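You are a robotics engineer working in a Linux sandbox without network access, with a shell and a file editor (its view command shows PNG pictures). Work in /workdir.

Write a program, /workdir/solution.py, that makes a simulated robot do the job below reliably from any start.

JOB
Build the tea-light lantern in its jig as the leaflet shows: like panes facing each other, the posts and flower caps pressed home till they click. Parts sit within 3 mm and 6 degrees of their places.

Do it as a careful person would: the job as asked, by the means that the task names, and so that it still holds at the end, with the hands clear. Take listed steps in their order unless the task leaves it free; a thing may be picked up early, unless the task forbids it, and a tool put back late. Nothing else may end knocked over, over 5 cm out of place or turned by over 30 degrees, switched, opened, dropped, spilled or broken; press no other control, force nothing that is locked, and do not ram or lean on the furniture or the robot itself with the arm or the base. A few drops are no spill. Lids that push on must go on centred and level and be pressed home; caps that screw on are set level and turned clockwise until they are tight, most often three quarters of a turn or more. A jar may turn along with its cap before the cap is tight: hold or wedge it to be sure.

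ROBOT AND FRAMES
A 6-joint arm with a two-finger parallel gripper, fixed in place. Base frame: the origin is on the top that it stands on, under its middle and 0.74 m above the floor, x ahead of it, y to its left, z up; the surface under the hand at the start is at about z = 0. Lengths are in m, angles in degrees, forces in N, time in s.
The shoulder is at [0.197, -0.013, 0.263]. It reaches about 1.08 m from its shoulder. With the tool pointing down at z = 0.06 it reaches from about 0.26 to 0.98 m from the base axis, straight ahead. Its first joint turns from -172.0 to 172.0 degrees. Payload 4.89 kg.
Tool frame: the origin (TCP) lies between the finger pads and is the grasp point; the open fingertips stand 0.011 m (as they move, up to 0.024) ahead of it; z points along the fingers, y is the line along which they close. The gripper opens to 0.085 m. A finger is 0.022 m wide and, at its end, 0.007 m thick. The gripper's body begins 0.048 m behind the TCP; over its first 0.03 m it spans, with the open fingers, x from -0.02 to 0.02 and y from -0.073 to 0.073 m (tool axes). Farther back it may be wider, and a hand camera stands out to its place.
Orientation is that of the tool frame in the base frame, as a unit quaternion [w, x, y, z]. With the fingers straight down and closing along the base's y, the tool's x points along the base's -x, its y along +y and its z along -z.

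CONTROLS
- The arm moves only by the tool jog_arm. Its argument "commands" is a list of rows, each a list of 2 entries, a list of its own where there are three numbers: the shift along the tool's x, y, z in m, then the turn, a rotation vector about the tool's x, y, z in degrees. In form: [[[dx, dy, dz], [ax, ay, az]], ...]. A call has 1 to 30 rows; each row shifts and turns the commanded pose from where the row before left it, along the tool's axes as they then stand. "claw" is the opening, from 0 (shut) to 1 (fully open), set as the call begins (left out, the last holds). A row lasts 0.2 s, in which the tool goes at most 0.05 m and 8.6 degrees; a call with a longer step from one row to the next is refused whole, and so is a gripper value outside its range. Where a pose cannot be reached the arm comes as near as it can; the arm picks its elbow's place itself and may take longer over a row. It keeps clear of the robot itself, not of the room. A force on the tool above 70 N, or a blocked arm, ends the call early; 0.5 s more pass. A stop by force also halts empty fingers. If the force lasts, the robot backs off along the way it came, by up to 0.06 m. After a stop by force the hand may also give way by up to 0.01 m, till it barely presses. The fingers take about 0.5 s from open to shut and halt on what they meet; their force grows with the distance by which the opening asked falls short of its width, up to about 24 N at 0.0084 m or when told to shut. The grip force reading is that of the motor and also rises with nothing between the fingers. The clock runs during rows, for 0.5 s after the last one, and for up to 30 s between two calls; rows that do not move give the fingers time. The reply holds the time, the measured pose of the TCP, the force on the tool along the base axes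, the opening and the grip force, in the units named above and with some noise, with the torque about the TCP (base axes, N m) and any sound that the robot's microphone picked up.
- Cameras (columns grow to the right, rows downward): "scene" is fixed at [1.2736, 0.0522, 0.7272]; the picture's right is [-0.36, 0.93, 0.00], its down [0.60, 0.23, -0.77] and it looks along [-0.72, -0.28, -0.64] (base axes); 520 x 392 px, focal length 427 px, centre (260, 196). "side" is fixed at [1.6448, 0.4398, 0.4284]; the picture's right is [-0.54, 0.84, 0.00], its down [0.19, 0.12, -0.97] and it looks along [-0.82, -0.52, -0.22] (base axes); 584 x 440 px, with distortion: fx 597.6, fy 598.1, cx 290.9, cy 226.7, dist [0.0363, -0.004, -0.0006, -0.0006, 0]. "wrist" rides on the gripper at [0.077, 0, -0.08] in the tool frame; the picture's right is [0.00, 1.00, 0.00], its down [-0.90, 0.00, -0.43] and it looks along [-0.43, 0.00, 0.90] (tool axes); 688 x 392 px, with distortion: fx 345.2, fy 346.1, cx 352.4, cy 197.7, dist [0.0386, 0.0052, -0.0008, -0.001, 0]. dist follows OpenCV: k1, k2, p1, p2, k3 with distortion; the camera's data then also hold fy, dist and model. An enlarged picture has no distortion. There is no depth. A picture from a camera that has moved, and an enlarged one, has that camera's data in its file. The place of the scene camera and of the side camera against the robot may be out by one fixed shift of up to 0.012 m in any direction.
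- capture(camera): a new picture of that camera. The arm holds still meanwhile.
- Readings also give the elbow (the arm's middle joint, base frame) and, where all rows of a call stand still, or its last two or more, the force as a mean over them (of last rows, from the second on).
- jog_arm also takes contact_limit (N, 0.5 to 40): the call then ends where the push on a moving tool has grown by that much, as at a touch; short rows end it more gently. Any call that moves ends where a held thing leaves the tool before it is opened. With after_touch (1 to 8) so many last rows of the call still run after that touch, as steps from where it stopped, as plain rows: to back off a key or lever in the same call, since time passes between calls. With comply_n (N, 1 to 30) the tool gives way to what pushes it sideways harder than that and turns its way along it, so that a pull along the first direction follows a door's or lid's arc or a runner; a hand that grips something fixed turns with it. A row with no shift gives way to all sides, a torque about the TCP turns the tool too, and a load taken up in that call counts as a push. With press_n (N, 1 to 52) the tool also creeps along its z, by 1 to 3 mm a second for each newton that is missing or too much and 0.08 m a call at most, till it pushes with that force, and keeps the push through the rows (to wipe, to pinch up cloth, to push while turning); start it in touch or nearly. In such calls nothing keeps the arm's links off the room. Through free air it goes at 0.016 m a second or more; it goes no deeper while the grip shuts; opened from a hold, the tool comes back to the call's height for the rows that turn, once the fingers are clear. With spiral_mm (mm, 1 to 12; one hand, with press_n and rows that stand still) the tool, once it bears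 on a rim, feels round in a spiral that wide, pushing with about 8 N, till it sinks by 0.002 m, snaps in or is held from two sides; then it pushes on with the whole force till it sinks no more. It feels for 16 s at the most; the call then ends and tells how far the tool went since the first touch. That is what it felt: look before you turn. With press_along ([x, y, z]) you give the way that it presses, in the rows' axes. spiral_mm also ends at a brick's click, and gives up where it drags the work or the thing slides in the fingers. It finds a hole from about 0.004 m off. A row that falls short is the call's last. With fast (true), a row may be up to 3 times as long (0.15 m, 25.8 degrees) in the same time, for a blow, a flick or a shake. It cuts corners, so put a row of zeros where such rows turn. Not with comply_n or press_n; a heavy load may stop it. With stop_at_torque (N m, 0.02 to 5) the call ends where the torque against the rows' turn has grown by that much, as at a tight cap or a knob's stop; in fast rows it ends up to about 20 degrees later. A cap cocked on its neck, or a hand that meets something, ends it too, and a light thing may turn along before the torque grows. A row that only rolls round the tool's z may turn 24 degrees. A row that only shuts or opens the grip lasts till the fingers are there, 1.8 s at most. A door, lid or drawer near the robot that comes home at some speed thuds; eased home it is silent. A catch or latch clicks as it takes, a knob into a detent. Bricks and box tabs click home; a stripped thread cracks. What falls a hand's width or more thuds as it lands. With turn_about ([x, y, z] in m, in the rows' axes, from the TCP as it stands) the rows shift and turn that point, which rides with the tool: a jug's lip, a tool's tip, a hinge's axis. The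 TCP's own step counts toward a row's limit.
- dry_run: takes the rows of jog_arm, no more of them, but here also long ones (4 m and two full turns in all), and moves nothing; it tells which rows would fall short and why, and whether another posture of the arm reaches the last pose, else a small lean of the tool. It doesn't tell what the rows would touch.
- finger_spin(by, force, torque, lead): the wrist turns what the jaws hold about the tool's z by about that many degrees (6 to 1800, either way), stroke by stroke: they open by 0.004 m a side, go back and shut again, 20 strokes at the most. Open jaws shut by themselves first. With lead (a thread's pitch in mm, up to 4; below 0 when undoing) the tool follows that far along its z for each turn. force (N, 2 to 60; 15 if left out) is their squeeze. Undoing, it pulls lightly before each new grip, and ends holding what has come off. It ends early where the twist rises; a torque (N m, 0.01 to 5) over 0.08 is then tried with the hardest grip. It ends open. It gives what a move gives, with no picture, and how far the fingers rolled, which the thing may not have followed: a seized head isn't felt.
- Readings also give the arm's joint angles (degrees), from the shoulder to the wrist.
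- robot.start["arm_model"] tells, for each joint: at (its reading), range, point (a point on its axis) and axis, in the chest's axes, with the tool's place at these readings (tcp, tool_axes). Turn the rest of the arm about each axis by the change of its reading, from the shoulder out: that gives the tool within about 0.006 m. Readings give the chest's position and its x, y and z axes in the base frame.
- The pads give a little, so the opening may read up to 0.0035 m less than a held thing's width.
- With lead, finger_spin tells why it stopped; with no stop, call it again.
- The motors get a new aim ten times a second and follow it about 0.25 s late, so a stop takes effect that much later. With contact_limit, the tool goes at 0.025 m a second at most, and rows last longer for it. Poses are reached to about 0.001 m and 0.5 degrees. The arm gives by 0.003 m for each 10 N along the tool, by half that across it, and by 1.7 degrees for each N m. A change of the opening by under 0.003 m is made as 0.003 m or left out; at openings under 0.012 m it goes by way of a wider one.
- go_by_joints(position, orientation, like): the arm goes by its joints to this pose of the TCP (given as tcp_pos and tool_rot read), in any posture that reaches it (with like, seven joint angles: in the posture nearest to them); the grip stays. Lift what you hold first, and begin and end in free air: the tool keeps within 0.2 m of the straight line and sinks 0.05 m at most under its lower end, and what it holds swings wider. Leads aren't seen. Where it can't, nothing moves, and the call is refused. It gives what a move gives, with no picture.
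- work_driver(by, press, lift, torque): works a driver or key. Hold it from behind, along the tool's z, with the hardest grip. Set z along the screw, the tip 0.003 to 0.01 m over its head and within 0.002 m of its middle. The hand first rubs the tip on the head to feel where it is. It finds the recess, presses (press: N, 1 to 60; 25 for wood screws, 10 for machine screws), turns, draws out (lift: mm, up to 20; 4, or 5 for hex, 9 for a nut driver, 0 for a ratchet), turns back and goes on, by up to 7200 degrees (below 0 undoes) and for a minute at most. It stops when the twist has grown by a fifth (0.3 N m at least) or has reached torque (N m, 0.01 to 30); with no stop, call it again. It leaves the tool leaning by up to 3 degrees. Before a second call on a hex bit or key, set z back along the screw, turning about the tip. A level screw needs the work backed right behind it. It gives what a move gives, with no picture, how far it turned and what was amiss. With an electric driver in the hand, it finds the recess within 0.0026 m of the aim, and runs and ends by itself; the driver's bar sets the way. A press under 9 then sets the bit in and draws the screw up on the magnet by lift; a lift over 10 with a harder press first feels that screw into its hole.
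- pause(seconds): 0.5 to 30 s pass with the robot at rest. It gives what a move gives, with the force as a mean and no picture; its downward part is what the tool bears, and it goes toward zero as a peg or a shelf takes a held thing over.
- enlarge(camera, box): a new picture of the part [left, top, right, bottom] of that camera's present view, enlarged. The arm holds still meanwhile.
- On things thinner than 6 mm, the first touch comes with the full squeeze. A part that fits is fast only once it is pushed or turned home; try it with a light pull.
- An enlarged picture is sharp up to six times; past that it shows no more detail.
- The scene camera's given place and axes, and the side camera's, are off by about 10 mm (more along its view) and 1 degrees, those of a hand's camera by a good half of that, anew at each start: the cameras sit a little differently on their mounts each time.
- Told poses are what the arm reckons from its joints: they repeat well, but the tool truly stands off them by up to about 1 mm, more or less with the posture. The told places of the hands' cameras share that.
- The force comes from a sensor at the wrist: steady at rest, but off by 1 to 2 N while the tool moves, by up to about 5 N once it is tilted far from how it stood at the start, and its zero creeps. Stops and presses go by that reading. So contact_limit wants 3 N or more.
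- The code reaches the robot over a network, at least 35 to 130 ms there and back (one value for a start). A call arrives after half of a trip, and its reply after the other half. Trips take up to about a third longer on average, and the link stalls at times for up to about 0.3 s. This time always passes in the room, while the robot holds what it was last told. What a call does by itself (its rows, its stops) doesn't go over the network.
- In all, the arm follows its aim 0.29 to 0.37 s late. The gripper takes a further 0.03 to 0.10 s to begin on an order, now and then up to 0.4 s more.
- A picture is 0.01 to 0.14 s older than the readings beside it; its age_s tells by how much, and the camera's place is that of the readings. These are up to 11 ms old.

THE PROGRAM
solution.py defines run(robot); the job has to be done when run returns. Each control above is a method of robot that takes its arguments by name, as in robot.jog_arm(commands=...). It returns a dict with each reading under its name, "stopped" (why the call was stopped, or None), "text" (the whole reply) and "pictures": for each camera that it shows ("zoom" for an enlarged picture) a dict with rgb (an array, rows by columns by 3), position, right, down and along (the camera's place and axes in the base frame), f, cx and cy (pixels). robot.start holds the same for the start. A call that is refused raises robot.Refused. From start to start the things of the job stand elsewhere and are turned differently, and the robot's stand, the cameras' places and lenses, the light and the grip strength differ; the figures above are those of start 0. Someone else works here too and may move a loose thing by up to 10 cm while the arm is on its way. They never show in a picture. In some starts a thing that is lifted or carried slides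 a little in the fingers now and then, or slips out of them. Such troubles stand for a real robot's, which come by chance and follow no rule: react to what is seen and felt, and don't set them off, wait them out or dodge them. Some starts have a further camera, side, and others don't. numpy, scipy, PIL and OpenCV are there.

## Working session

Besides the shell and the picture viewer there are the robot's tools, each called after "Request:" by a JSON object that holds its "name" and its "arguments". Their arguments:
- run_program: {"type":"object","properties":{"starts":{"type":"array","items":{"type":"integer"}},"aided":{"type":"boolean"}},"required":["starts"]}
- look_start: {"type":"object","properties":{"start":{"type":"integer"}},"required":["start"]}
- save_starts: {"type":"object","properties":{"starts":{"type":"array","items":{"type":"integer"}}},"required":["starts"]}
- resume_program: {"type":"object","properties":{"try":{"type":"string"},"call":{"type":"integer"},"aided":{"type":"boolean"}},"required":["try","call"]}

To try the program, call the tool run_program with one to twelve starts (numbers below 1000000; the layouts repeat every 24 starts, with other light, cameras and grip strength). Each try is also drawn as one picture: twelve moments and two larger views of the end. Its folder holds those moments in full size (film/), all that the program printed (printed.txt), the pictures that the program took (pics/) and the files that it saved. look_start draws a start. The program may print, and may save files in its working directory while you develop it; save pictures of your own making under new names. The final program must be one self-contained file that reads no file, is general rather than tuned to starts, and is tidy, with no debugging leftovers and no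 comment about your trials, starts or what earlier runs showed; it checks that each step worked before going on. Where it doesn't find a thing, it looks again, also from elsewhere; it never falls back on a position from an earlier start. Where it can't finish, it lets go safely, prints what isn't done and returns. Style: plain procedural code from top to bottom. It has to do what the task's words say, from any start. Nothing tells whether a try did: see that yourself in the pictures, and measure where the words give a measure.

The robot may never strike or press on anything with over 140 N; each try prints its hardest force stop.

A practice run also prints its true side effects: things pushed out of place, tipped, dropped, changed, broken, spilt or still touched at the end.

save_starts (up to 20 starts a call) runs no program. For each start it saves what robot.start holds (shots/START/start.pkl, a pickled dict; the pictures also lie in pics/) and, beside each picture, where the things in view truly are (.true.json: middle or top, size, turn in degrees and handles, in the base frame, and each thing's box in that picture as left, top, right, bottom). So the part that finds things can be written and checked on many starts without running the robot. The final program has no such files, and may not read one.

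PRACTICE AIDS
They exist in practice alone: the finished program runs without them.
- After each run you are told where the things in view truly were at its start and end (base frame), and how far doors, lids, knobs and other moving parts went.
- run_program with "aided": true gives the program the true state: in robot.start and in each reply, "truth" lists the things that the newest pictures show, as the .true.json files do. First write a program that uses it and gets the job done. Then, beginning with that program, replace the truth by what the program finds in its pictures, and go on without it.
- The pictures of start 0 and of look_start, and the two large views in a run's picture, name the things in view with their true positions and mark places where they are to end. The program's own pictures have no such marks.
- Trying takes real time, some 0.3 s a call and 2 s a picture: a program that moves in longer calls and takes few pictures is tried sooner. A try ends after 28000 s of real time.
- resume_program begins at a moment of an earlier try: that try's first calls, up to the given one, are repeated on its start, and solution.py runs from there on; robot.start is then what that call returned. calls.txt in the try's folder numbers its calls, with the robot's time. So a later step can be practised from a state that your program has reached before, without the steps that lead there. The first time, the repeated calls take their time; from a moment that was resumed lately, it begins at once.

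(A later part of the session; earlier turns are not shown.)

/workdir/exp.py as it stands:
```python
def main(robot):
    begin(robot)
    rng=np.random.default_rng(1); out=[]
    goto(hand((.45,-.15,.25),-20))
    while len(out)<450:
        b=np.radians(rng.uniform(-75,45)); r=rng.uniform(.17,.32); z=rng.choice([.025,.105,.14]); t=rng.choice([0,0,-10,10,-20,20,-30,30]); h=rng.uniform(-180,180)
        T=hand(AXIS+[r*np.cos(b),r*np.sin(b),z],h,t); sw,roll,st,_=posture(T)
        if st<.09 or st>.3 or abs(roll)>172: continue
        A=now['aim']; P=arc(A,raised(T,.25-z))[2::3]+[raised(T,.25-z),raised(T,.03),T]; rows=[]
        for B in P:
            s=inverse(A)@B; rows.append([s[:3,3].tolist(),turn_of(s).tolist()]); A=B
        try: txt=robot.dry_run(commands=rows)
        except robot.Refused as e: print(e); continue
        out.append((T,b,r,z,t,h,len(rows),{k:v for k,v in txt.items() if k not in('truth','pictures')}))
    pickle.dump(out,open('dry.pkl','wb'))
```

View /workdir/pics/a.png

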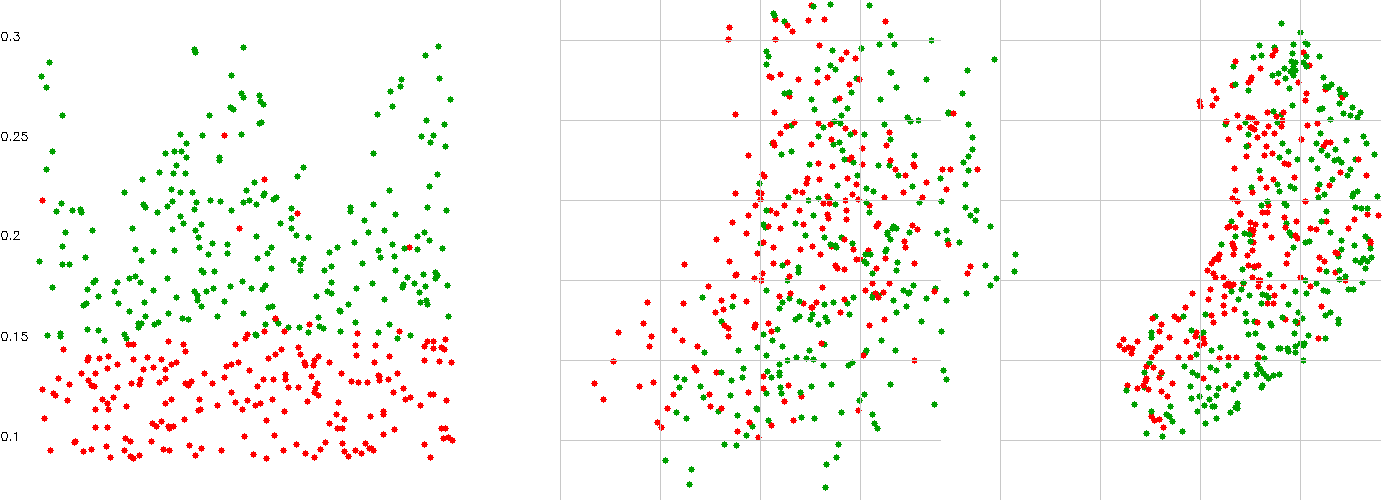

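```bash
cd /workdir; ls; wc -l src/*.py exp.py; cat src/10_base.py
```

```text
__pycache__
exp.py
k10.pkl
last.sh
lib0.py
m6_cam.npy
m6_tcp.npy
mk.sh
off.py
pics
runs
sh.py
sheet.py
shots
solution.py
src
start0
t1.py
t2.py
t3.py
t4.py
t5.py
tab.py
vis0.py
  170 src/10_base.py
  145 src/20_edges.py
   15 src/30_models.py
   36 src/dev.py
   15 exp.py
  381 total
import cv2
import numpy as np
from scipy.ndimage import gaussian_filter1d
from scipy.optimize import least_squares
from scipy.spatial.transform import Rotation

UP = np.array([0.0, 0.0, 1.0])

# The arm: first joint's axis, shoulder height, link lengths and wrist offsets.
AXIS, SHOULDER_Z = np.array([0.06, 0.0, 0.0]), 0.263
UPPER_ARM, FOREARM, SIDE_OFFSET, WRIST_LINK, TOOL_LENGTH = 0.425, 0.392, 0.134, 0.100, 0.242

# The wrist camera's nominal place, and its right, down and along axes, in the tool frame.
LENS_AT = np.array([0.077, 0.0, -0.079])
LENS_AXES = Rotation.from_matrix(np.array([[0, 1, 0], [-0.9028, 0, -0.43], [-0.43, 0, 0.9028]]).T).as_matrix()

now = {}    # the robot, its last readings and the pose that it was last told to take
known = {}  # what has been found: the camera's mount and the poses of the things


# ---------------------------------------------------------------- poses (4 x 4 matrices)

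def pose(position=(0, 0, 0), turn=(0, 0, 0)):
    T = np.eye(4)
    T[:3, :3] = Rotation.from_rotvec(turn, degrees=True).as_matrix()
    T[:3, 3] = position
    return T


def flat(x, y, z=0.0, yaw=0.0):
    return pose((x, y, z), (0, 0, yaw))


def shifted(T, shift):
    return pose(shift) @ T


def raised(T, height):
    return shifted(T, height * UP)


def inverse(T):
    return np.linalg.inv(T)


def carry(T, points):
    return np.asarray(points, float) @ T[:3, :3].T + T[:3, 3]


def turn_of(T):
    return Rotation.from_matrix(T[:3, :3]).as_rotvec(degrees=True)


def yaw_of(T):
    return np.degrees(np.arctan2(T[1, 0], T[0, 0]))


def lean_of(T):
    return np.degrees(np.arccos(min(1.0, abs(T[2, 2]))))


def gap(A, B):
    return np.linalg.norm(A[:3, 3] - B[:3, 3])


def wrap(angle, period=360.0):
    return (angle + period / 2) % period - period / 2


def hand(position, heading, tilt=0.0):
    """Fingers down, the camera facing the heading, then the fingertips swung that way by tilt."""
    return flat(*position, heading) @ pose(turn=(0, 180 - tilt, 0))


# ---------------------------------------------------------------- the arm

def posture(T):
    """First joint, last joint, shoulder-to-wrist distance and wrist points for a tool pose."""
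    wrist = T[:3, 3] - TOOL_LENGTH * T[:3, 2]
    x, y, _ = wrist - AXIS
    swing = np.arctan2(y, x) - np.arcsin(min(1.0, SIDE_OFFSET / np.hypot(x, y)))
    out, left = np.array([np.cos(swing), np.sin(swing), 0]), np.array([-np.sin(swing), np.cos(swing), 0])
    link = np.cross(T[:3, 2], left)
    link /= np.linalg.norm(link)
    knuckle = wrist - WRIST_LINK * link
    ahead = (knuckle - AXIS) @ out
    stretch = np.hypot(ahead, knuckle[2] - SHOULDER_Z) * np.sign(ahead)
    roll = np.arctan2(np.cross(link, -T[:3, 0]) @ T[:3, 2], -link @ T[:3, 0])
    return np.degrees(swing), np.degrees(roll), stretch, [wrist, knuckle, knuckle - SIDE_OFFSET * left]


def reachable(T):
    _, roll, stretch, _ = posture(T)
    return 0.16 < stretch < 0.805 and abs(roll) < 168


def read(reply):
    w, x, y, z = reply["tool_rot"]
    now["at"] = pose(reply["tcp_pos"], Rotation.from_quat([x, y, z, w]).as_rotvec(degrees=True))
    now["reply"] = reply
    return reply


def follow(poses, rest=0, **options):
    """Take the tool through these poses, then stand still for some rows."""
    rows, last = [], now["aim"]
    for T in list(poses) + [None] * rest:
        step = np.eye(4) if T is None else inverse(last) @ T
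        rows.append([step[:3, 3].tolist(), turn_of(step).tolist()])
        last = last @ step
    for first in range(0, len(rows), 30):
        reply = read(now["robot"].jog_arm(commands=rows[first:first + 30], **options))
        if reply["stopped"]:
            break
    now["aim"] = last
    if reply["stopped"] or "press_n" in options or gap(last, now["at"]) > 0.004:
        now["aim"] = now["at"]
    return reply


def line(A, B, step=0.04):
    turn = turn_of(inverse(A) @ B)
    count = int(max(1, np.ceil(gap(A, B) / step), np.ceil(np.linalg.norm(turn) / 7)))
    return [shifted(A @ pose(turn=turn * k), (B - A)[:3, 3] * k) for k in np.arange(1, count + 1) / count]


def slide(T, step=0.04, **options):
    return follow(line(now["aim"], T, step), **options)


def arc(A, B):
    """A way round the base that keeps the last joint inside its range."""
    def terms(T):
        x, y, z = T[:3, 3] - AXIS
        heading = np.degrees(np.arctan2(-T[0, 1], T[1, 1]))
        swing, roll, _, _ = posture(T)
        rest = turn_of(inverse(hand((0, 0, 0), heading)) @ T)
        return np.array([np.arctan2(y, x), np.hypot(x, y), z, swing - roll + wrap(heading - swing + roll), *rest])

    def between(k):
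        bearing, radius, z, heading, *rest = a + (b - a) * k
        return hand(AXIS + [radius * np.cos(bearing), radius * np.sin(bearing), z], heading) @ pose(turn=rest)

    a, b = terms(A), terms(B)
    length = np.linalg.norm((b - a)[:3] * [max(a[1], b[1]), 1, 1])
    count = int(max(1, np.ceil(length / 0.04), np.ceil((abs(b[3] - a[3]) + np.linalg.norm((b - a)[4:])) / 8)))
    return [between(k) for k in np.arange(1, count + 1) / count]


def trim(T, point=(0, 0, 0), within=0.0003, tries=4):
    """Take out what the joints' friction leaves of a move, judged at a point in the tool frame."""
    for _ in range(tries):
        miss = carry(T, point) - carry(now["at"], point)
        twist = np.linalg.norm(turn_of(inverse(now["at"]) @ T))
        if np.hypot(*miss[:2]) < within and abs(miss[2]) < 2 * within and twist < 0.35:
            break
        now["aim"] = now["at"] if twist >= 0.35 else shifted(T, -miss)
        follow([T], rest=2)
    now["aim"] = T


def set_fingers(width):
    return follow([], rest=1, claw=float(np.clip(width / 0.0852, 0, 1)))


def fingertip(width):
    """How far the fingertips stand ahead of the TCP at an opening."""
    return np.interp(width, [0, 0.02, 0.032, 0.047, 0.06, 0.072, 0.085],
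                     [0.0238, 0.0237, 0.023, 0.0215, 0.019, 0.016, 0.011])
```

```bash
cd /workdir; cat src/20_edges.py src/30_models.py
```

```text
# ---------------------------------------------------------------- pictures

def view_of(picture, tool=None):
    """A picture with its camera's told pose; for the wrist camera, with the tool's pose too."""
    view = dict(picture, told=pose(picture["position"]))
    view["told"][:3, :3] = Rotation.from_matrix(np.c_[picture["right"], picture["down"], picture["along"]]).as_matrix()
    if tool is not None:
        view["tool"] = pose(tool[:3, 3])
        view["tool"][:3, :3] = view["told"][:3, :3] @ LENS_AXES.T
    return view


def lens(view, mount=None):
    """The pose of a view's camera; mount is how the wrist camera sits off its nominal place."""
    if "tool" not in view:
        return view["told"]
    T = pose(LENS_AT)
    T[:3, :3] = LENS_AXES
    return view["tool"] @ T @ (known["mount"] if mount is None else mount)


def project(view, points, camera=None):
    d = carry(inverse(lens(view) if camera is None else camera), points)
    depth = np.maximum(d[..., 2], 1e-3)
    x, y = d[..., 0] / depth, d[..., 1] / depth
    if "dist" in view:
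        k1, k2, p1, p2, k3 = view["dist"]
        r = np.minimum(x * x + y * y, 4.0)
        g = 1 + r * (k1 + r * (k2 + r * k3))
        x, y = x * g + 2 * p1 * x * y + p2 * (r + 2 * x * x), y * g + p1 * (r + 2 * y * y) + 2 * p2 * x * y
    return np.stack([view["f"] * x + view["cx"] - 0.5, view.get("fy", view["f"]) * y + view["cy"] - 0.5], -1)


def snap(around=None, margin=0.008):
    """A wrist picture, enlarged round these points if any are given."""
    robot = now["robot"]
    if around is not None:
        frame = dict(known["wrist"], tool=now["at"])
        pixels = project(frame, around)
        pad = margin * frame["f"] / np.linalg.norm(np.mean(around, 0) - lens(frame)[:3, 3])
        size = np.array(frame["rgb"].shape[1::-1], float)
        low, high = pixels.min(0) - pad, pixels.max(0) + pad
        half = size * np.clip(((high - low) / size).max(), 1 / 6, 1) / 2
        if half[0] < 0.45 * size[0]:
            middle = np.clip((low + high) / 2, half + 0.01, size - half - 0.01)
            reply = robot.enlarge(camera="wrist", box=[*(middle - half).tolist(), *(middle + half).tolist()])
            return view_of(reply["pictures"]["zoom"], now["at"])
    return view_of(robot.capture(camera="wrist")["pictures"]["wrist"], now["at"])


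def sample(image, pixels):
    return cv2.remap(image, pixels[..., 0].astype(np.float32), pixels[..., 1].astype(np.float32),
                     cv2.INTER_LINEAR, borderMode=cv2.BORDER_REPLICATE)


# ---------------------------------------------------------------- edge models
# A row of a model is a point on an edge, the edge's direction, the way out across it, the colour
# that falls off on the way out, and a direction that must face the camera (or zeros).

BRIGHT, WARM, YELLOW, PINK, BLUE = np.array([[0.4, 0.4, 0.2], [1.0, -0.6, -0.4], [0.4, 0.6, -0.7],
                                             [1.0, -1.0, 0.0], [-0.3, -0.7, 1.0]])
ALWAYS, SIDE_SEEN, SIDE_HIDDEN = 0, 1, -1


def edge(start, end, out, colour, count=8, when=ALWAYS):
    start, end, out = np.array([start, end, out], float)
    along = (end - start) / np.linalg.norm(end - start)
    points = start + np.outer((np.arange(count) + 0.5) / count, end - start)
    return np.c_[points, np.tile(np.r_[along, out, colour, when * out], (count, 1))]


def oblong(middle, half_x, half_y, colour, count=8, when=ALWAYS, part=0.8):
    rows = []
    for out in np.array([[1, 0, 0], [0, 1, 0], [-1, 0, 0], [0, -1, 0]]):
        centre = middle + out * [half_x, half_y, 0]
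        reach = np.cross(UP, out) * [half_x, half_y, 0] * part
        rows.append(edge(centre - reach, centre + reach, out, colour, count, when))
    return np.vstack(rows)


def circle(middle, radius, colour, count=32, when=ALWAYS):
    angle = (np.arange(count) + 0.5) * 2 * np.pi / count
    out = np.c_[np.cos(angle), np.sin(angle), 0 * angle]
    return np.c_[middle + radius * out, np.cross(UP, out), out, np.tile(colour, (count, 1)), when * out]


def find_edges(view, camera, T, model, reach):
    """Where the model's edges show within reach of their places: rows, pixels, normals, px per m."""
    points = carry(T, model[:, :3])
    sight = camera[:3, 3] - points
    pixels = project(view, points, camera)
    along = project(view, carry(T, model[:, :3] + 1e-4 * model[:, 3:6]), camera) - pixels
    along /= np.linalg.norm(along, axis=1, keepdims=True) + 1e-12
    across = along[:, ::-1] * [1, -1]
    outside = project(view, carry(T, model[:, :3] + 1e-4 * model[:, 6:9]), camera) - pixels
    across *= np.sign(np.sum(across * outside, 1, keepdims=True))
    scale = view["f"] / np.median(np.abs(sight @ camera[:3, 2]))
    width = np.clip(reach * scale, 2.0, 60.0)
    steps = np.arange(-width - 2, width + 2.01, 0.5)
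    image = view["rgb"].astype(np.float32)
    profile = np.mean([sample(image, pixels[:, None] + steps[:, None] * across[:, None] + k * along[:, None])
                       for k in range(-2, 3)], 0)
    slope = -2 * gaussian_filter1d(np.sum(profile * model[:, None, 9:12], 2), 2.0, axis=1, order=1)
    best = (slope * (1 - 0.4 * (steps / width) ** 2))[:, 4:-4].argmax(1) + 4
    for _ in range(2):
        before, peak, after = (slope[np.arange(len(model)), best + k] for k in (-1, 0, 1))
        best = np.clip(best + (after > peak) - (before > peak), 1, len(steps) - 2)
    before, peak, after = (slope[np.arange(len(model)), best + k] for k in (-1, 0, 1))
    offset = steps[best] + 0.25 * (before - after) / np.minimum(before - 2 * peak + after, -1e-6)
    facing = np.sum((model[:, 12:15] @ T[:3, :3].T) * sight, 1) >= 0
    inside = np.all((pixels > 3) & (pixels < np.array(image.shape[1::-1]) - 4), 1)
    rows = np.flatnonzero(facing & inside & (peak > 1.0) & (peak >= before) & (peak >= after))
    return rows, (pixels + offset[:, None] * across)[rows], across[rows], scale, int(np.sum(facing & inside))


def fit(views, model, T, free="xyc", reaches=(0.003, 0.0015, 0.0008), mount=None):
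    """Lay an edge model on the views. free names the shifts (xyz) and turns (abc) that may change,
    along the model's own axes; a mount, if given, is fitted too. Gives the pose, the share of the
    edges that lie where it puts them, and the mount."""
    axes = ["xyzabc".index(name) for name in free] + (list(range(6, 12)) if mount is not None else [])
    share = 0.0

    def varied(values):
        change = np.zeros(12)
        change[axes] = values
        return T @ pose(change[:3] / 1000, change[3:6]), \
            None if mount is None else mount @ pose(change[6:9] / 1000, change[9:])

    def misses(values):
        moved, remounted = varied(values)
        parts = [np.sum((project(view, carry(moved, model[rows, :3]), lens(view, remounted)) - pixels) * across, 1)
                 / scale * 1000 for view, (rows, pixels, across, scale, _) in zip(views, found)]
        return np.concatenate(parts + [0.02 * values])

    for reach in reaches:
        found = [find_edges(view, lens(view, mount), T, model, reach) for view in views]
        if sum(len(rows) for rows, *_ in found) < 8:
            return T, 0.0, mount
        result = least_squares(misses, np.zeros(len(axes)), loss="cauchy", f_scale=200 * reach)
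        T, mount = varied(result.x)
        limit = np.concatenate([np.full(len(rows), max(0.3, 700 / scale)) for rows, _, _, scale, _ in found])
        share = np.sum(np.abs(result.fun[:len(limit)]) < limit) / sum(count for *_, count in found)
    return T, share, mount


# ---------------------------------------------------------------- the parts
# Each part's frame lies in the middle of its underside; a post's lies at its shoulder.

FOOT_TOP, PITCH = 0.027, 0.048
CORNERS = PITCH * np.array([[1, 1, 0], [-1, 1, 0], [-1, -1, 0], [1, -1, 0]])
CUP_HEIGHT, LIGHT_HEIGHT, POST_HEIGHT, PANE_HEIGHT, ROOF_HEIGHT, CAP_HEIGHT = 0.011, 0.016, 0.0975, 0.096, 0.021, 0.006

SOCKET_EDGES = np.vstack([oblong(corner, 0.0061, 0.0061, -BRIGHT, 5) for corner in CORNERS])
FOOT_EDGES = np.vstack([SOCKET_EDGES, circle(0.0042 * UP, 0.0229, -YELLOW), circle(0.0042 * UP, 0.0271, YELLOW)])
CUP_EDGES = np.vstack([circle(CUP_HEIGHT * UP, 0.0225, YELLOW, 48), circle(CUP_HEIGHT * UP, 0.0207, -BRIGHT, 32)])
LIGHT_EDGES = circle(0.015 * UP, 0.0184, PINK, 48)
POST_EDGES = np.vstack([oblong(corner * 0.0064 / PITCH + POST_HEIGHT * UP, 0.00255, 0.00255, BRIGHT, 4, part=0.7)
                        for corner in CORNERS])
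CAP_EDGES = circle(CAP_HEIGHT * UP, 0.0126, [0, -0.5, 1], 40)
```

```bash
cd /workdir; cat src/dev.py; cat mk.sh last.sh sh.py off.py tab.py; cat exp.py
```

```text
import pickle
LOG=[]
_snap=snap
def snap(around=None,margin=.008,tag=''):
    v=_snap(around,margin); LOG.append(dict(tag=tag,c=v,mount=known.get('mount'),r=dict(now['reply'],pictures=None))); return v
def save(): pickle.dump(LOG,open('log.pkl','wb'))
def truth(n):
    return [{k:t[k] for k in ('centre','yaw','tilt')} for t in now['reply']['truth'] if t['name']==n]
def pr(t=''):
    r=now['reply']; extra={k:v for k,v in r.items() if k not in ('stopped','text','time_s','tcp_pos','tool_rot','ft_force','moment','gripper_width','grip_force','joint angles','elbow',"joints allow a turn about the tool's z of",'chest position','chest axes','truth','pictures')}
    extra={k:v for k,v in extra.items() if k!='mean force' and not k.startswith('stopped')}; print(t,r['time_s'],r['tcp_pos'],r['tool_rot'],'F',r['ft_force'],'w',r['gripper_width'],r['grip_force'],(r['stopped'] or '')[:60],extra)
def ps(T): return f"{(T[:3,3]*1000).round(2)} turn {turn_of(T).round(2)}"
def goto(T,z=.25,**kw):
    A=now['aim']; a=raised(A,max(0,z-A[2,3])); b=raised(T,max(0,z-T[2,3]))
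    return follow(line(A,a)+arc(a,b)+line(b,T),rest=4,**kw)
def viewpose(t,D,h,tilt=0):
    T=hand((0,0,0),h,tilt); return shifted(T,np.array(t)-carry(T,LENS_AT+D*LENS_AXES[:,2]))
def begin(robot):
    now['robot']=robot; read(robot.start); now['aim']=now['at']; known['mount']=np.eye(4)
    known['wrist']=robot.start['pictures'].get('wrist') or robot.capture(camera='wrist')['pictures']['wrist']
def scene(tag,P,half=.06,cam='scene'):
    robot=now['robot']
    if cam not in known: known[cam]=robot.capture(camera=cam)['pictures'][cam]
    v=view_of(known[cam]); u=project(v,np.array(P)); k=half*v['f']/np.linalg.norm(np.array(P)-v['position']); H,W=v['rgb'].shape[:2]
    z=view_of(robot.enlarge(camera=cam,box=np.clip([u[0]-k*1.33,u[1]-k,u[0]+k*1.33,u[1]+k],0,[W,H,W,H]).tolist())['pictures']['zoom'])
    LOG.append(dict(tag=tag,c=z,mount=None,r=dict(now['reply'],pictures=None))); return z
def calib(F):
    V=[]
    for h,o,D in [(90,(0,0,0),.28),(90,(0,0,0),.17),(0,(0,-.1,0),.25),(0,(0,.1,0),.25),(0,(0,0,0),.17),(-90,(0,0,0),.17),(-90,(0,0,0),.28)]:
        goto(viewpose(F[:3,3]+o,D,h),z=.1); V.append(snap(carry(F,CORNERS),.02,'cal'))
    F,s,m=fit(V,FOOT_EDGES,F,'xyc',(.008,.005,.003,.0015,.0008),np.eye(4)); known['mount']=m
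    print('foot',ps(F),s,ps(m)); return F
def run(robot):
    try: main(robot)
    finally: save(); pass
cd /workdir; cat src/[0-9]*.py src/dev.py exp.py > solution.py; python3 -m py_compile solution.py
cd /workdir; R=$(ls -d runs/* | tail -1); echo $R; grep -v -E "^(elbow|chest|joints allow|joint angles|moment|\.\.\.\.)" $R/printed.txt | cut -c1-${1:-260}; python3 sh.py ${R:5:3}
import sys,pickle,glob
from sheet import *
def load(run): return pickle.load(open(glob.glob(f'/workdir/runs/{int(run):03d}_*/log.pkl')[0],'rb'))
if __name__=='__main__':
    L=load(sys.argv[1]); ims=[]
    if len(sys.argv)==2: print([(i,e['tag']) for i,e in enumerate(L)]); sys.exit()
    for i in sys.argv[3:]:
        e=L[int(i)]; im=e['c']['rgb'].copy(); cv2.putText(im,f"{i} {e['tag']}",(5,20),0,0.6,(255,0,0),2); ims.append(im)
    S=sheet(ims,int(sys.argv[2]))
    if S.shape[1]>1400: S=cv2.resize(S,None,fx=1400/S.shape[1],fy=1400/S.shape[1],interpolation=cv2.INTER_AREA)
    Image.fromarray(S).save('/workdir/pics/a.png')
import glob,sys
exec(''.join(open(f).read() for f in sorted(glob.glob('/workdir/src/[0-9]*.py'))))
from sh import load,sheet,Image
def ps(T): return f"{(T[:3,3]*1000).round(2)} turn {turn_of(T).round(2)}"
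def old(e):
    w,x,y,z=e['r']['tool_rot']; return view_of(e['c'],pose(e['r']['tcp_pos']))
def draw(v,T,E,k=1,col=(0,255,0)):
    im=cv2.resize(v['rgb'],None,fx=k,fy=k,interpolation=cv2.INTER_CUBIC)
    P=carry(T,E[:,:3]); 
    if E.shape[1]>12: P=P[np.sum((E[:,12:15]@T[:3,:3].T)*(lens(v)[:3,3]-P),1)>=0]
    for x,y in (project(v,P)+.5)*k-.5:
        if abs(x)<1e4 and abs(y)<1e4: cv2.circle(im,(int(round(x*16)),int(round(y*16))),14,col,-1,cv2.LINE_AA,4)
    return im
def show(ims,cols=2,w=1400):
    S=sheet(ims,cols)
    if S.shape[1]>w: S=cv2.resize(S,None,fx=w/S.shape[1],fy=w/S.shape[1],interpolation=cv2.INTER_AREA)
    Image.fromarray(S).save('/workdir/pics/a.png')
import json,glob,pickle,numpy as np
def truth(s):
    T={}
    for f in glob.glob(f'shots/{s}/pics/*.true.json'):
        for t in json.load(open(f))['things']:
            T[(t['name'],tuple(t['centre']))]=t
    return list(T.values())
if __name__=='__main__':
  names=set()
  for s in range(24):
    T=truth(s); d=pickle.load(open(f'shots/{s}/start.pkl','rb'))
    o=f'{s:2d} tcp{np.round(d["tcp_pos"],2)} '
    for n in ['brass cup','pink tea light','roof frame','orange pane','corner post','flower cap','leaflet']:
        L=[t for t in T if t['name']==n]
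        if not L: continue
        r=[np.hypot(*t['centre'][:2]) for t in L]
        c=np.mean([t['centre'] for t in L],0)
        o+=f'|{n.split()[-1][:4]} {c[0]:.2f},{c[1]:.2f} r{min(r):.2f}' + (f'-{max(r):.2f}' if len(L)>1 else '')
    print(o)
    for t in T: names.add((t['name'],tuple(t['size']),tuple(t['foot_top_z']),t['tilt']))
  for n in sorted(names): print(n)
def main(robot):
    begin(robot)
    rng=np.random.default_rng(1); out=[]
    goto(hand((.45,-.15,.25),-20))
    while len(out)<450:
        b=np.radians(rng.uniform(-75,45)); r=rng.uniform(.17,.32); z=rng.choice([.025,.105,.14]); t=rng.choice([0,0,-10,10,-20,20,-30,30]); h=rng.uniform(-180,180)
        T=hand(AXIS+[r*np.cos(b),r*np.sin(b),z],h,t); sw,roll,st,_=posture(T)
        if st<.09 or st>.3 or abs(roll)>172: continue
        A=now['aim']; P=arc(A,raised(T,.25-z))[2::3]+[raised(T,.25-z),raised(T,.03),T]; rows=[]
        for B in P:
            s=inverse(A)@B; rows.append([s[:3,3].tolist(),turn_of(s).tolist()]); A=B
        try: txt=robot.dry_run(commands=rows)
        except robot.Refused as e: print(e); continue
        out.append((T,b,r,z,t,h,len(rows),{k:v for k,v in txt.items() if k not in('truth','pictures')}))
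    pickle.dump(out,open('dry.pkl','wb'))
```

View /workdir/start0/pics/000_scene.png

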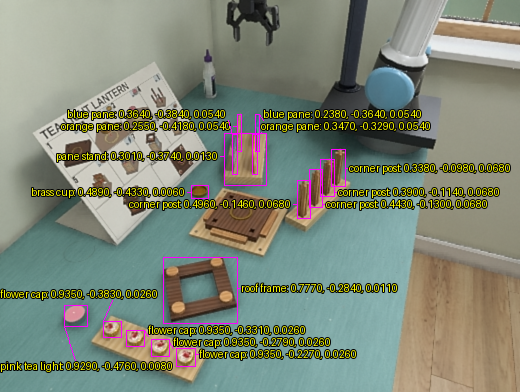

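```bash
cd /workdir; ls runs runs/011_start2; tail -5 runs/011_start2/calls.txt | cut -c1-200; python3 tab.py | cut -c1-220
```

```text
runs:
002_start3
004_start2
005_start2
006_start2
007_start2
008_start2
009_start2
010_start2
011_start2
012_start2

runs/011_start2:
calls.txt
film
film.png
log.pkl
pics
printed.txt
solution.py
190 286.6 s jog_arm
191 291.9 s jog_arm
192 293.0 s jog_arm
193 294.6 s jog_arm
194 294.7 s capture
 0 tcp[ 0.16 -0.41  0.31] |cup 0.49,-0.43 r0.65|ligh 0.93,-0.48 r1.04|fram 0.78,-0.28 r0.83|pane 0.30,-0.37 r0.48-0.49|post 0.42,-0.12 r0.35-0.52|cap 0.94,-0.30 r0.96-1.01
 1 tcp[ 0.56 -0.25  0.34] |cup 0.80,-0.18 r0.82|ligh 1.06,-0.29 r1.10|fram 0.54,-0.08 r0.55|pane 0.32,-0.43 r0.54-0.55|post 0.32,-0.31 r0.40-0.50|cap 0.94,-0.32 r0.97-1.02
 2 tcp[0.45 0.01 0.31] |cup 0.64,-0.12 r0.65|ligh 0.54,-0.10 r0.55|fram 0.71,-0.26 r0.76|pane 0.34,-0.42 r0.54-0.55|post 0.33,-0.15 r0.28-0.44|cap 0.91,-0.25 r0.94-0.95
 3 tcp[ 0.43 -0.44  0.27] |cup 0.36,-0.58 r0.69|ligh 0.04,-0.67 r0.67|fram 0.15,-0.29 r0.33|pane 0.36,-0.90 r0.91-1.03|post 0.10,-0.83 r0.75-0.91|cap 0.37,-0.29 r0.40-0.54|leaf 0.56,-0.61 r0.83
 4 tcp[ 0.51 -0.36  0.33] |cup 0.71,-0.19 r0.73|ligh 0.75,-0.10 r0.76|fram 0.78,-0.42 r0.89|pane 0.31,-0.39 r0.48-0.52|post 0.40,-0.12 r0.36-0.48|cap 0.95,-0.22 r0.98-0.98
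 5 tcp[0.6  0.11 0.3 ] |cup 0.41,-0.32 r0.52|ligh 0.28,0.00 r0.28|fram 0.43,-0.06 r0.44|pane 0.87,-0.09 r0.82-0.92|post 0.89,-0.31 r0.87-1.03|cap 0.27,-0.28 r0.33-0.45|leaf 0.54,0.17 r0.57
 6 tcp[ 0.16 -0.41  0.29] |cup 0.41,-0.42 r0.58|ligh 0.27,-0.13 r0.30|fram 0.45,-0.14 r0.47|pane 0.86,-0.33 r0.85-0.98|post 0.70,-0.56 r0.82-0.98|cap 0.44,0.08 r0.37-0.52
 7 tcp[ 0.47 -0.09  0.32] |cup 0.47,0.35 r0.59|ligh 0.56,0.42 r0.71|fram 0.77,0.32 r0.84|pane 0.43,-0.06 r0.44-0.45|post 0.32,0.15 r0.27-0.44|cap 0.80,0.53 r0.95-0.97
 8 tcp[ 0.38 -0.23  0.31] |cup 0.61,0.00 r0.61|ligh 0.84,0.00 r0.84|fram 0.80,-0.23 r0.84|pane 0.29,-0.26 r0.38-0.40|post 0.36,-0.02 r0.29-0.44|cap 0.96,-0.17 r0.96-1.01
 9 tcp[ 0.59 -0.04  0.35] |cup 0.79,-0.12 r0.80|ligh 0.60,-0.10 r0.61|fram 0.76,-0.32 r0.82|pane 0.25,-0.39 r0.45-0.48|post 0.34,-0.10 r0.29-0.42|cap 0.93,-0.29 r0.96-1.01
10 tcp[0.46 0.2  0.28] |cup 0.67,-0.04 r0.67|ligh 0.63,-0.17 r0.66|fram 0.73,-0.34 r0.81|pane 0.32,-0.35 r0.45-0.51|post 0.35,-0.12 r0.32-0.44|cap 0.91,-0.25 r0.89-1.00
11 tcp[ 0.22 -0.6   0.25] |cup 0.54,-0.42 r0.69|ligh 0.71,-0.45 r0.84|fram 0.68,-0.32 r0.75|pane 0.28,-0.40 r0.47-0.50|post 0.29,-0.19 r0.27-0.43|cap 0.93,-0.23 r0.90-1.02
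12 tcp[ 0.45 -0.08  0.33] |cup 0.74,-0.23 r0.78|ligh 0.51,-0.02 r0.51|fram 0.39,-0.37 r0.54|pane 0.78,-0.41 r0.82-0.95|post 0.62,-0.52 r0.72-0.89|cap 0.44,0.06 r0.37-0.52
13 tcp[0.18 0.46 0.34] |cup 0.58,0.39 r0.70|ligh 0.64,0.50 r0.81|fram 0.78,0.26 r0.82|pane 0.43,0.01 r0.40-0.47|post 0.33,0.13 r0.28-0.43|cap 0.85,0.48 r0.92-1.04
14 tcp[-0.23 -0.74  0.23] |cup 0.11,-0.45 r0.46|ligh 0.17,-0.62 r0.64|fram 0.39,-0.32 r0.51|pane 0.32,-0.86 r0.85-0.98|post 0.18,-0.85 r0.79-0.95|cap 0.34,-0.13 r0.31-0.43
15 tcp[ 0.42 -0.45  0.32] |cup 0.72,-0.22 r0.75|ligh 0.48,-0.15 r0.50|fram 0.72,-0.34 r0.79|pane 0.25,-0.43 r0.48-0.51|post 0.24,-0.21 r0.29-0.36|cap 0.94,-0.27 r0.96-1.00|leaf 0.63,-0.57 r0.85
16 tcp[0.47 0.41 0.35] |cup 0.53,0.44 r0.68|ligh 0.83,0.64 r1.05|fram 0.86,0.27 r0.90|pane 0.40,-0.03 r0.37-0.44|post 0.31,0.23 r0.32-0.46|cap 0.69,0.52 r0.84-0.90
17 tcp[0.43 0.12 0.31] |cup 0.47,0.32 r0.57|ligh 0.67,0.04 r0.67|fram 0.79,0.26 r0.83|pane 0.52,-0.06 r0.51-0.54|post 0.41,0.01 r0.36-0.47|cap 0.85,0.42 r0.94-0.96
18 tcp[-0.15 -0.76  0.3 ] |cup 0.42,-0.44 r0.61|ligh 0.37,-0.24 r0.44|fram 0.31,-0.36 r0.47|pane 0.38,-0.81 r0.84-0.96|post 0.10,-0.80 r0.73-0.89|cap 0.33,-0.14 r0.28-0.43
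19 tcp[0.6  0.05 0.29] |cup 0.54,0.48 r0.73|ligh 0.71,0.45 r0.84|fram 0.79,0.33 r0.85|pane 0.45,-0.09 r0.46-0.47|post 0.35,0.08 r0.31-0.41|cap 0.88,0.44 r0.97-1.01|leaf 0.79,-0.05 r0.80
20 tcp[0.53 0.09 0.28] |cup 0.43,0.31 r0.53|ligh 0.69,0.12 r0.70|fram 0.83,0.28 r0.88|pane 0.46,0.01 r0.45-0.49|post 0.33,0.14 r0.28-0.44|cap 0.74,0.45 r0.84-0.90
21 tcp[ 0.46 -0.22  0.26] |cup 0.67,-0.40 r0.78|ligh 0.79,-0.02 r0.79|fram 0.74,-0.26 r0.78|pane 0.32,-0.40 r0.51-0.52|post 0.34,-0.11 r0.28-0.43|cap 0.97,-0.24 r0.94-1.06
22 tcp[ 0.61 -0.05  0.32] |cup 0.44,-0.43 r0.61|ligh 0.79,-0.11 r0.80|fram 0.74,-0.25 r0.78|pane 0.26,-0.38 r0.46-0.47|post 0.36,-0.14 r0.32-0.46|cap 0.98,-0.25 r0.95-1.07
23 tcp[0.53 0.07 0.26] |cup 0.39,0.25 r0.46|ligh 0.55,0.31 r0.63|fram 0.81,0.29 r0.86|pane 0.48,-0.09 r0.46-0.53|post 0.34,0.01 r0.31-0.39|cap 0.83,0.53 r0.95-1.02
('blue pane', (0.085, 0.003, 0.096), (0.006, 0.102), 2)
('brass cup', (0.045, 0.045, 0.011), (0.0, 0.011), 0)
('corner post', (0.018, 0.018, 0.119), (0.008, 0.127), 0)
('flower cap', (0.032, 0.032, 0.006), (0.023, 0.029), 0)
('lantern foot', (0.132, 0.132, 0.022), (0.009, 0.031), 0)
('leaflet', (0.42, 0.193, 0.265), (0.0, 0.265), 0)
('orange pane', (0.085, 0.003, 0.096), (0.006, 0.102), 2)
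('pane stand', (0.23, 0.104, 0.026), (0.0, 0.026), 0)
('peg strip', (0.06, 0.21, 0.028), (0.0, 0.028), 0)
('pink tea light', (0.038, 0.038, 0.016), (0.0, 0.016), 0)
('post stand', (0.22, 0.06, 0.02), (0.0, 0.02), 0)
('roof frame', (0.132, 0.132, 0.021), (0.0, 0.021), 0)
```

```bash
cd /workdir; sed -n '/^def main/,$p' runs/011_start2/solution.py; sed -n '/^def run/,/^def main/p' runs/011_start2/solution.py | tail -40; tail -20 runs/011_start2/printed.txt | cut -c1-250
```

```text
def main(robot):
    begin(robot); known.update(pickle.load(open('/workdir/k10.pkl','rb'))); F=known['foot']
    for k,(x,y) in [(2,(.301,-.144)),(3,(.249,-.128))]:
        C=flat(x,y,.02,-17); G=hand(C[:3,3]+.085*UP,143 if 0 else -17-180*0)
        print(posture(G)[:3])
        goto(raised(G,.07),z=.2,claw=.4); pr('hover')
        v=snap(carry(C,POST_EDGES[:,:3]),tag='post'); C,s,_=fit([v],POST_EDGES,C,'xyc',(.002,.001,.0007)); print('post',ps(C),s)
        G=hand(C[:3,3]+.085*UP,yaw_of(C))
        slide(G,rest=2); pr('at'); 
        set_fingers(0); pr('grip'); held=inverse(now['at'])@C; held[1,3]=0
        slide(raised(G,.03),step=.01); pr('lift')
        D=F@pose(CORNERS[k]); P=D@inverse(held); P=hand(P[:3,3],yaw_of(F))
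        goto(raised(P,.03),z=.24); pr('over')
        if now['reply']['stopped']: return
        snap(carry(now['at']@held,[[0,0,-.015],[0,0,.1]]),.012,tag='post held')
        P=shifted(P,[[0.0012,0,0],[0,0.0012,0]][k-2])
        slide(raised(P,.016),rest=2); print((now['at']@held)[:3,3]-D[:3,3])
        slide(raised(P,-.003),step=.004,contact_limit=4); pr('down'); print((now['at']@held)[:3,3]-D[:3,3])
        if (now['at']@held)[2,3]-D[2,3]>.005:
            follow([],rest=5,press_n=8,spiral_mm=3); pr('spiral'); print(now['reply']['text'][-300:]); print((now['at']@held)[:3,3]-D[:3,3])
        set_fingers(.035); pr('open'); slide(raised(now['aim'],.06)); print(truth('corner post')); scene('post',D[:3,3]+.02*UP,.03)
        top=hand(D[:3,3]+(.107+.0238)*UP,yaw_of(F))
        slide(raised(top,.008),claw=0,rest=4); slide(raised(top,-.003),step=.004,contact_limit=4); pr('touch')
        for f in (10,20,30):
            follow([],rest=3,press_n=f); pr(f'press {f}'); 
        slide(raised(top,.03)); print(truth('corner post'))
    for name,(x,y),a in [('orange',(.394,-.388),0),('orange',(.284,-.456),180),('blue',(.279,-.399),90),('blue',(.399,-.445),270)]:
        C=flat(x,y,.006,5); G=hand(C[:3,3]+.1*UP,5)
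        goto(raised(G,.06),z=.24,claw=.3); pr('hover'); snap(carry(C,[[-.043,0,0.02],[-.043,0,.096],[.043,0,.096]]),tag='pane hover')
        slide(G,rest=2); pr('at'); set_fingers(0); pr('grip'); held=inverse(now['at'])@C; held[1,3]=0
        slide(raised(G,.03),step=.01); pr('lift')
        D=F@pose(turn=(0,0,a))@pose((0,PITCH,0)); h=wrap(yaw_of(D)+40,180)-40; D=flat(*D[:3,3],h); P=D@inverse(held); P=hand(P[:3,3],h)
        goto(raised(P,.115),z=.25); pr('over')
        if now['reply']['stopped']: return
        snap(carry(now['at']@held,[[-.043,0,0.0],[-.043,0,.096],[.043,0,.096]]),tag='pane held'); scene('pane',D[:3,3]+.13*UP,.08)
        slide(raised(P,.085),step=.004,contact_limit=4); pr('down'); print((now['at']@held)[:3,3]-D[:3,3])
        slide(raised(P,-.002),step=.004,contact_limit=5); pr('down'); print((now['at']@held)[:3,3]-D[:3,3])
        set_fingers(.02); slide(raised(now['aim'],.06),rest=2); snap(tag='pane set'); print(truth(name+' pane'))
def run(robot):
    try: main(robot)
    finally: save(); pass
def main(robot):
hover 250.4 [0.2794, -0.3988, 0.1675] [-0.002, -0.045, 0.999, -0.001] F [0.4, -0.1, 0.3] w 0.026 0.0  {}
at 252.0 [0.2788, -0.399, 0.1073] [-0.002, -0.045, 0.999, 0.0] F [-0.1, -1.0, -0.2] w 0.026 0.0  {}
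grip 253.2 [0.2788, -0.3988, 0.1074] [-0.002, -0.045, 0.999, 0.001] F [-0.3, 0.5, 0.7] w 0.0028 20.1  {}
lift 254.6 [0.2791, -0.3991, 0.1371] [-0.002, -0.045, 0.999, 0.0] F [-0.6, -1.0, -0.2] w 0.0028 19.7  {}
over 259.4 [0.5025, -0.2846, 0.2434] [-0.002, 0.706, 0.708, -0.001] F [0.0, -0.8, -0.2] w 0.0028 19.7  {}
down 262.0 [0.5021, -0.2842, 0.2131] [-0.002, 0.706, 0.708, -0.001] F [-0.3, -0.7, -0.1] w 0.0028 20.2  {}
[-0.00026059  0.00029987  0.08470239]
down 267.3 [0.502, -0.285, 0.1285] [-0.002, 0.706, 0.708, -0.001] F [-0.5, -0.4, 0.6] w 0.0028 20.0 stopped in row 22: the force on the tool changed by as much  {}
[-0.00036059 -0.00050013  0.00010239]
[{'centre': [0.502, -0.285, 0.075], 'yaw': 90.0, 'tilt': 0}, {'centre': [0.399, -0.445, 0.054], 'yaw': -175.0, 'tilt': 3}]
hover 274.9 [0.3981, -0.4441, 0.1666] [0.0, -0.04, 0.999, 0.0] F [-0.8, -0.7, 0.4] w 0.026 0.1  {}
at 276.6 [0.3984, -0.4443, 0.1067] [0.0, -0.04, 0.999, 0.0] F [0.0, -0.2, 0.2] w 0.026 0.1  {}
grip 277.8 [0.3984, -0.4446, 0.1067] [0.0, -0.042, 0.999, -0.002] F [-0.1, -1.7, 0.1] w 0.0032 20.0  {}
lift 279.2 [0.3983, -0.4441, 0.1363] [0.0, -0.041, 0.999, -0.001] F [-0.3, -0.4, -0.7] w 0.0028 19.7  {}
over 284.0 [0.5983, -0.2844, 0.2425] [0.0, 0.709, 0.705, -0.002] F [-0.1, -0.6, 0.2] w 0.0028 20.2  {}
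down 286.6 [0.5985, -0.2847, 0.2131] [0.0, 0.709, 0.705, -0.002] F [-0.5, -0.5, 0.5] w 0.0028 20.2  {}
[ 0.00027929 -0.00058305  0.08540156]
down 291.9 [0.5983, -0.2846, 0.1277] [0.0, 0.709, 0.705, -0.002] F [-0.5, -0.9, 1.0] w 0.0028 19.9 stopped in row 22: the force on the tool changed by as much  {}
[ 7.92940225e-05 -4.83049004e-04  1.56088100e-06]
[{'centre': [0.502, -0.285, 0.075], 'yaw': 90.0, 'tilt': 0}, {'centre': [0.598, -0.285, 0.075], 'yaw': 90.0, 'tilt': 0}]
```

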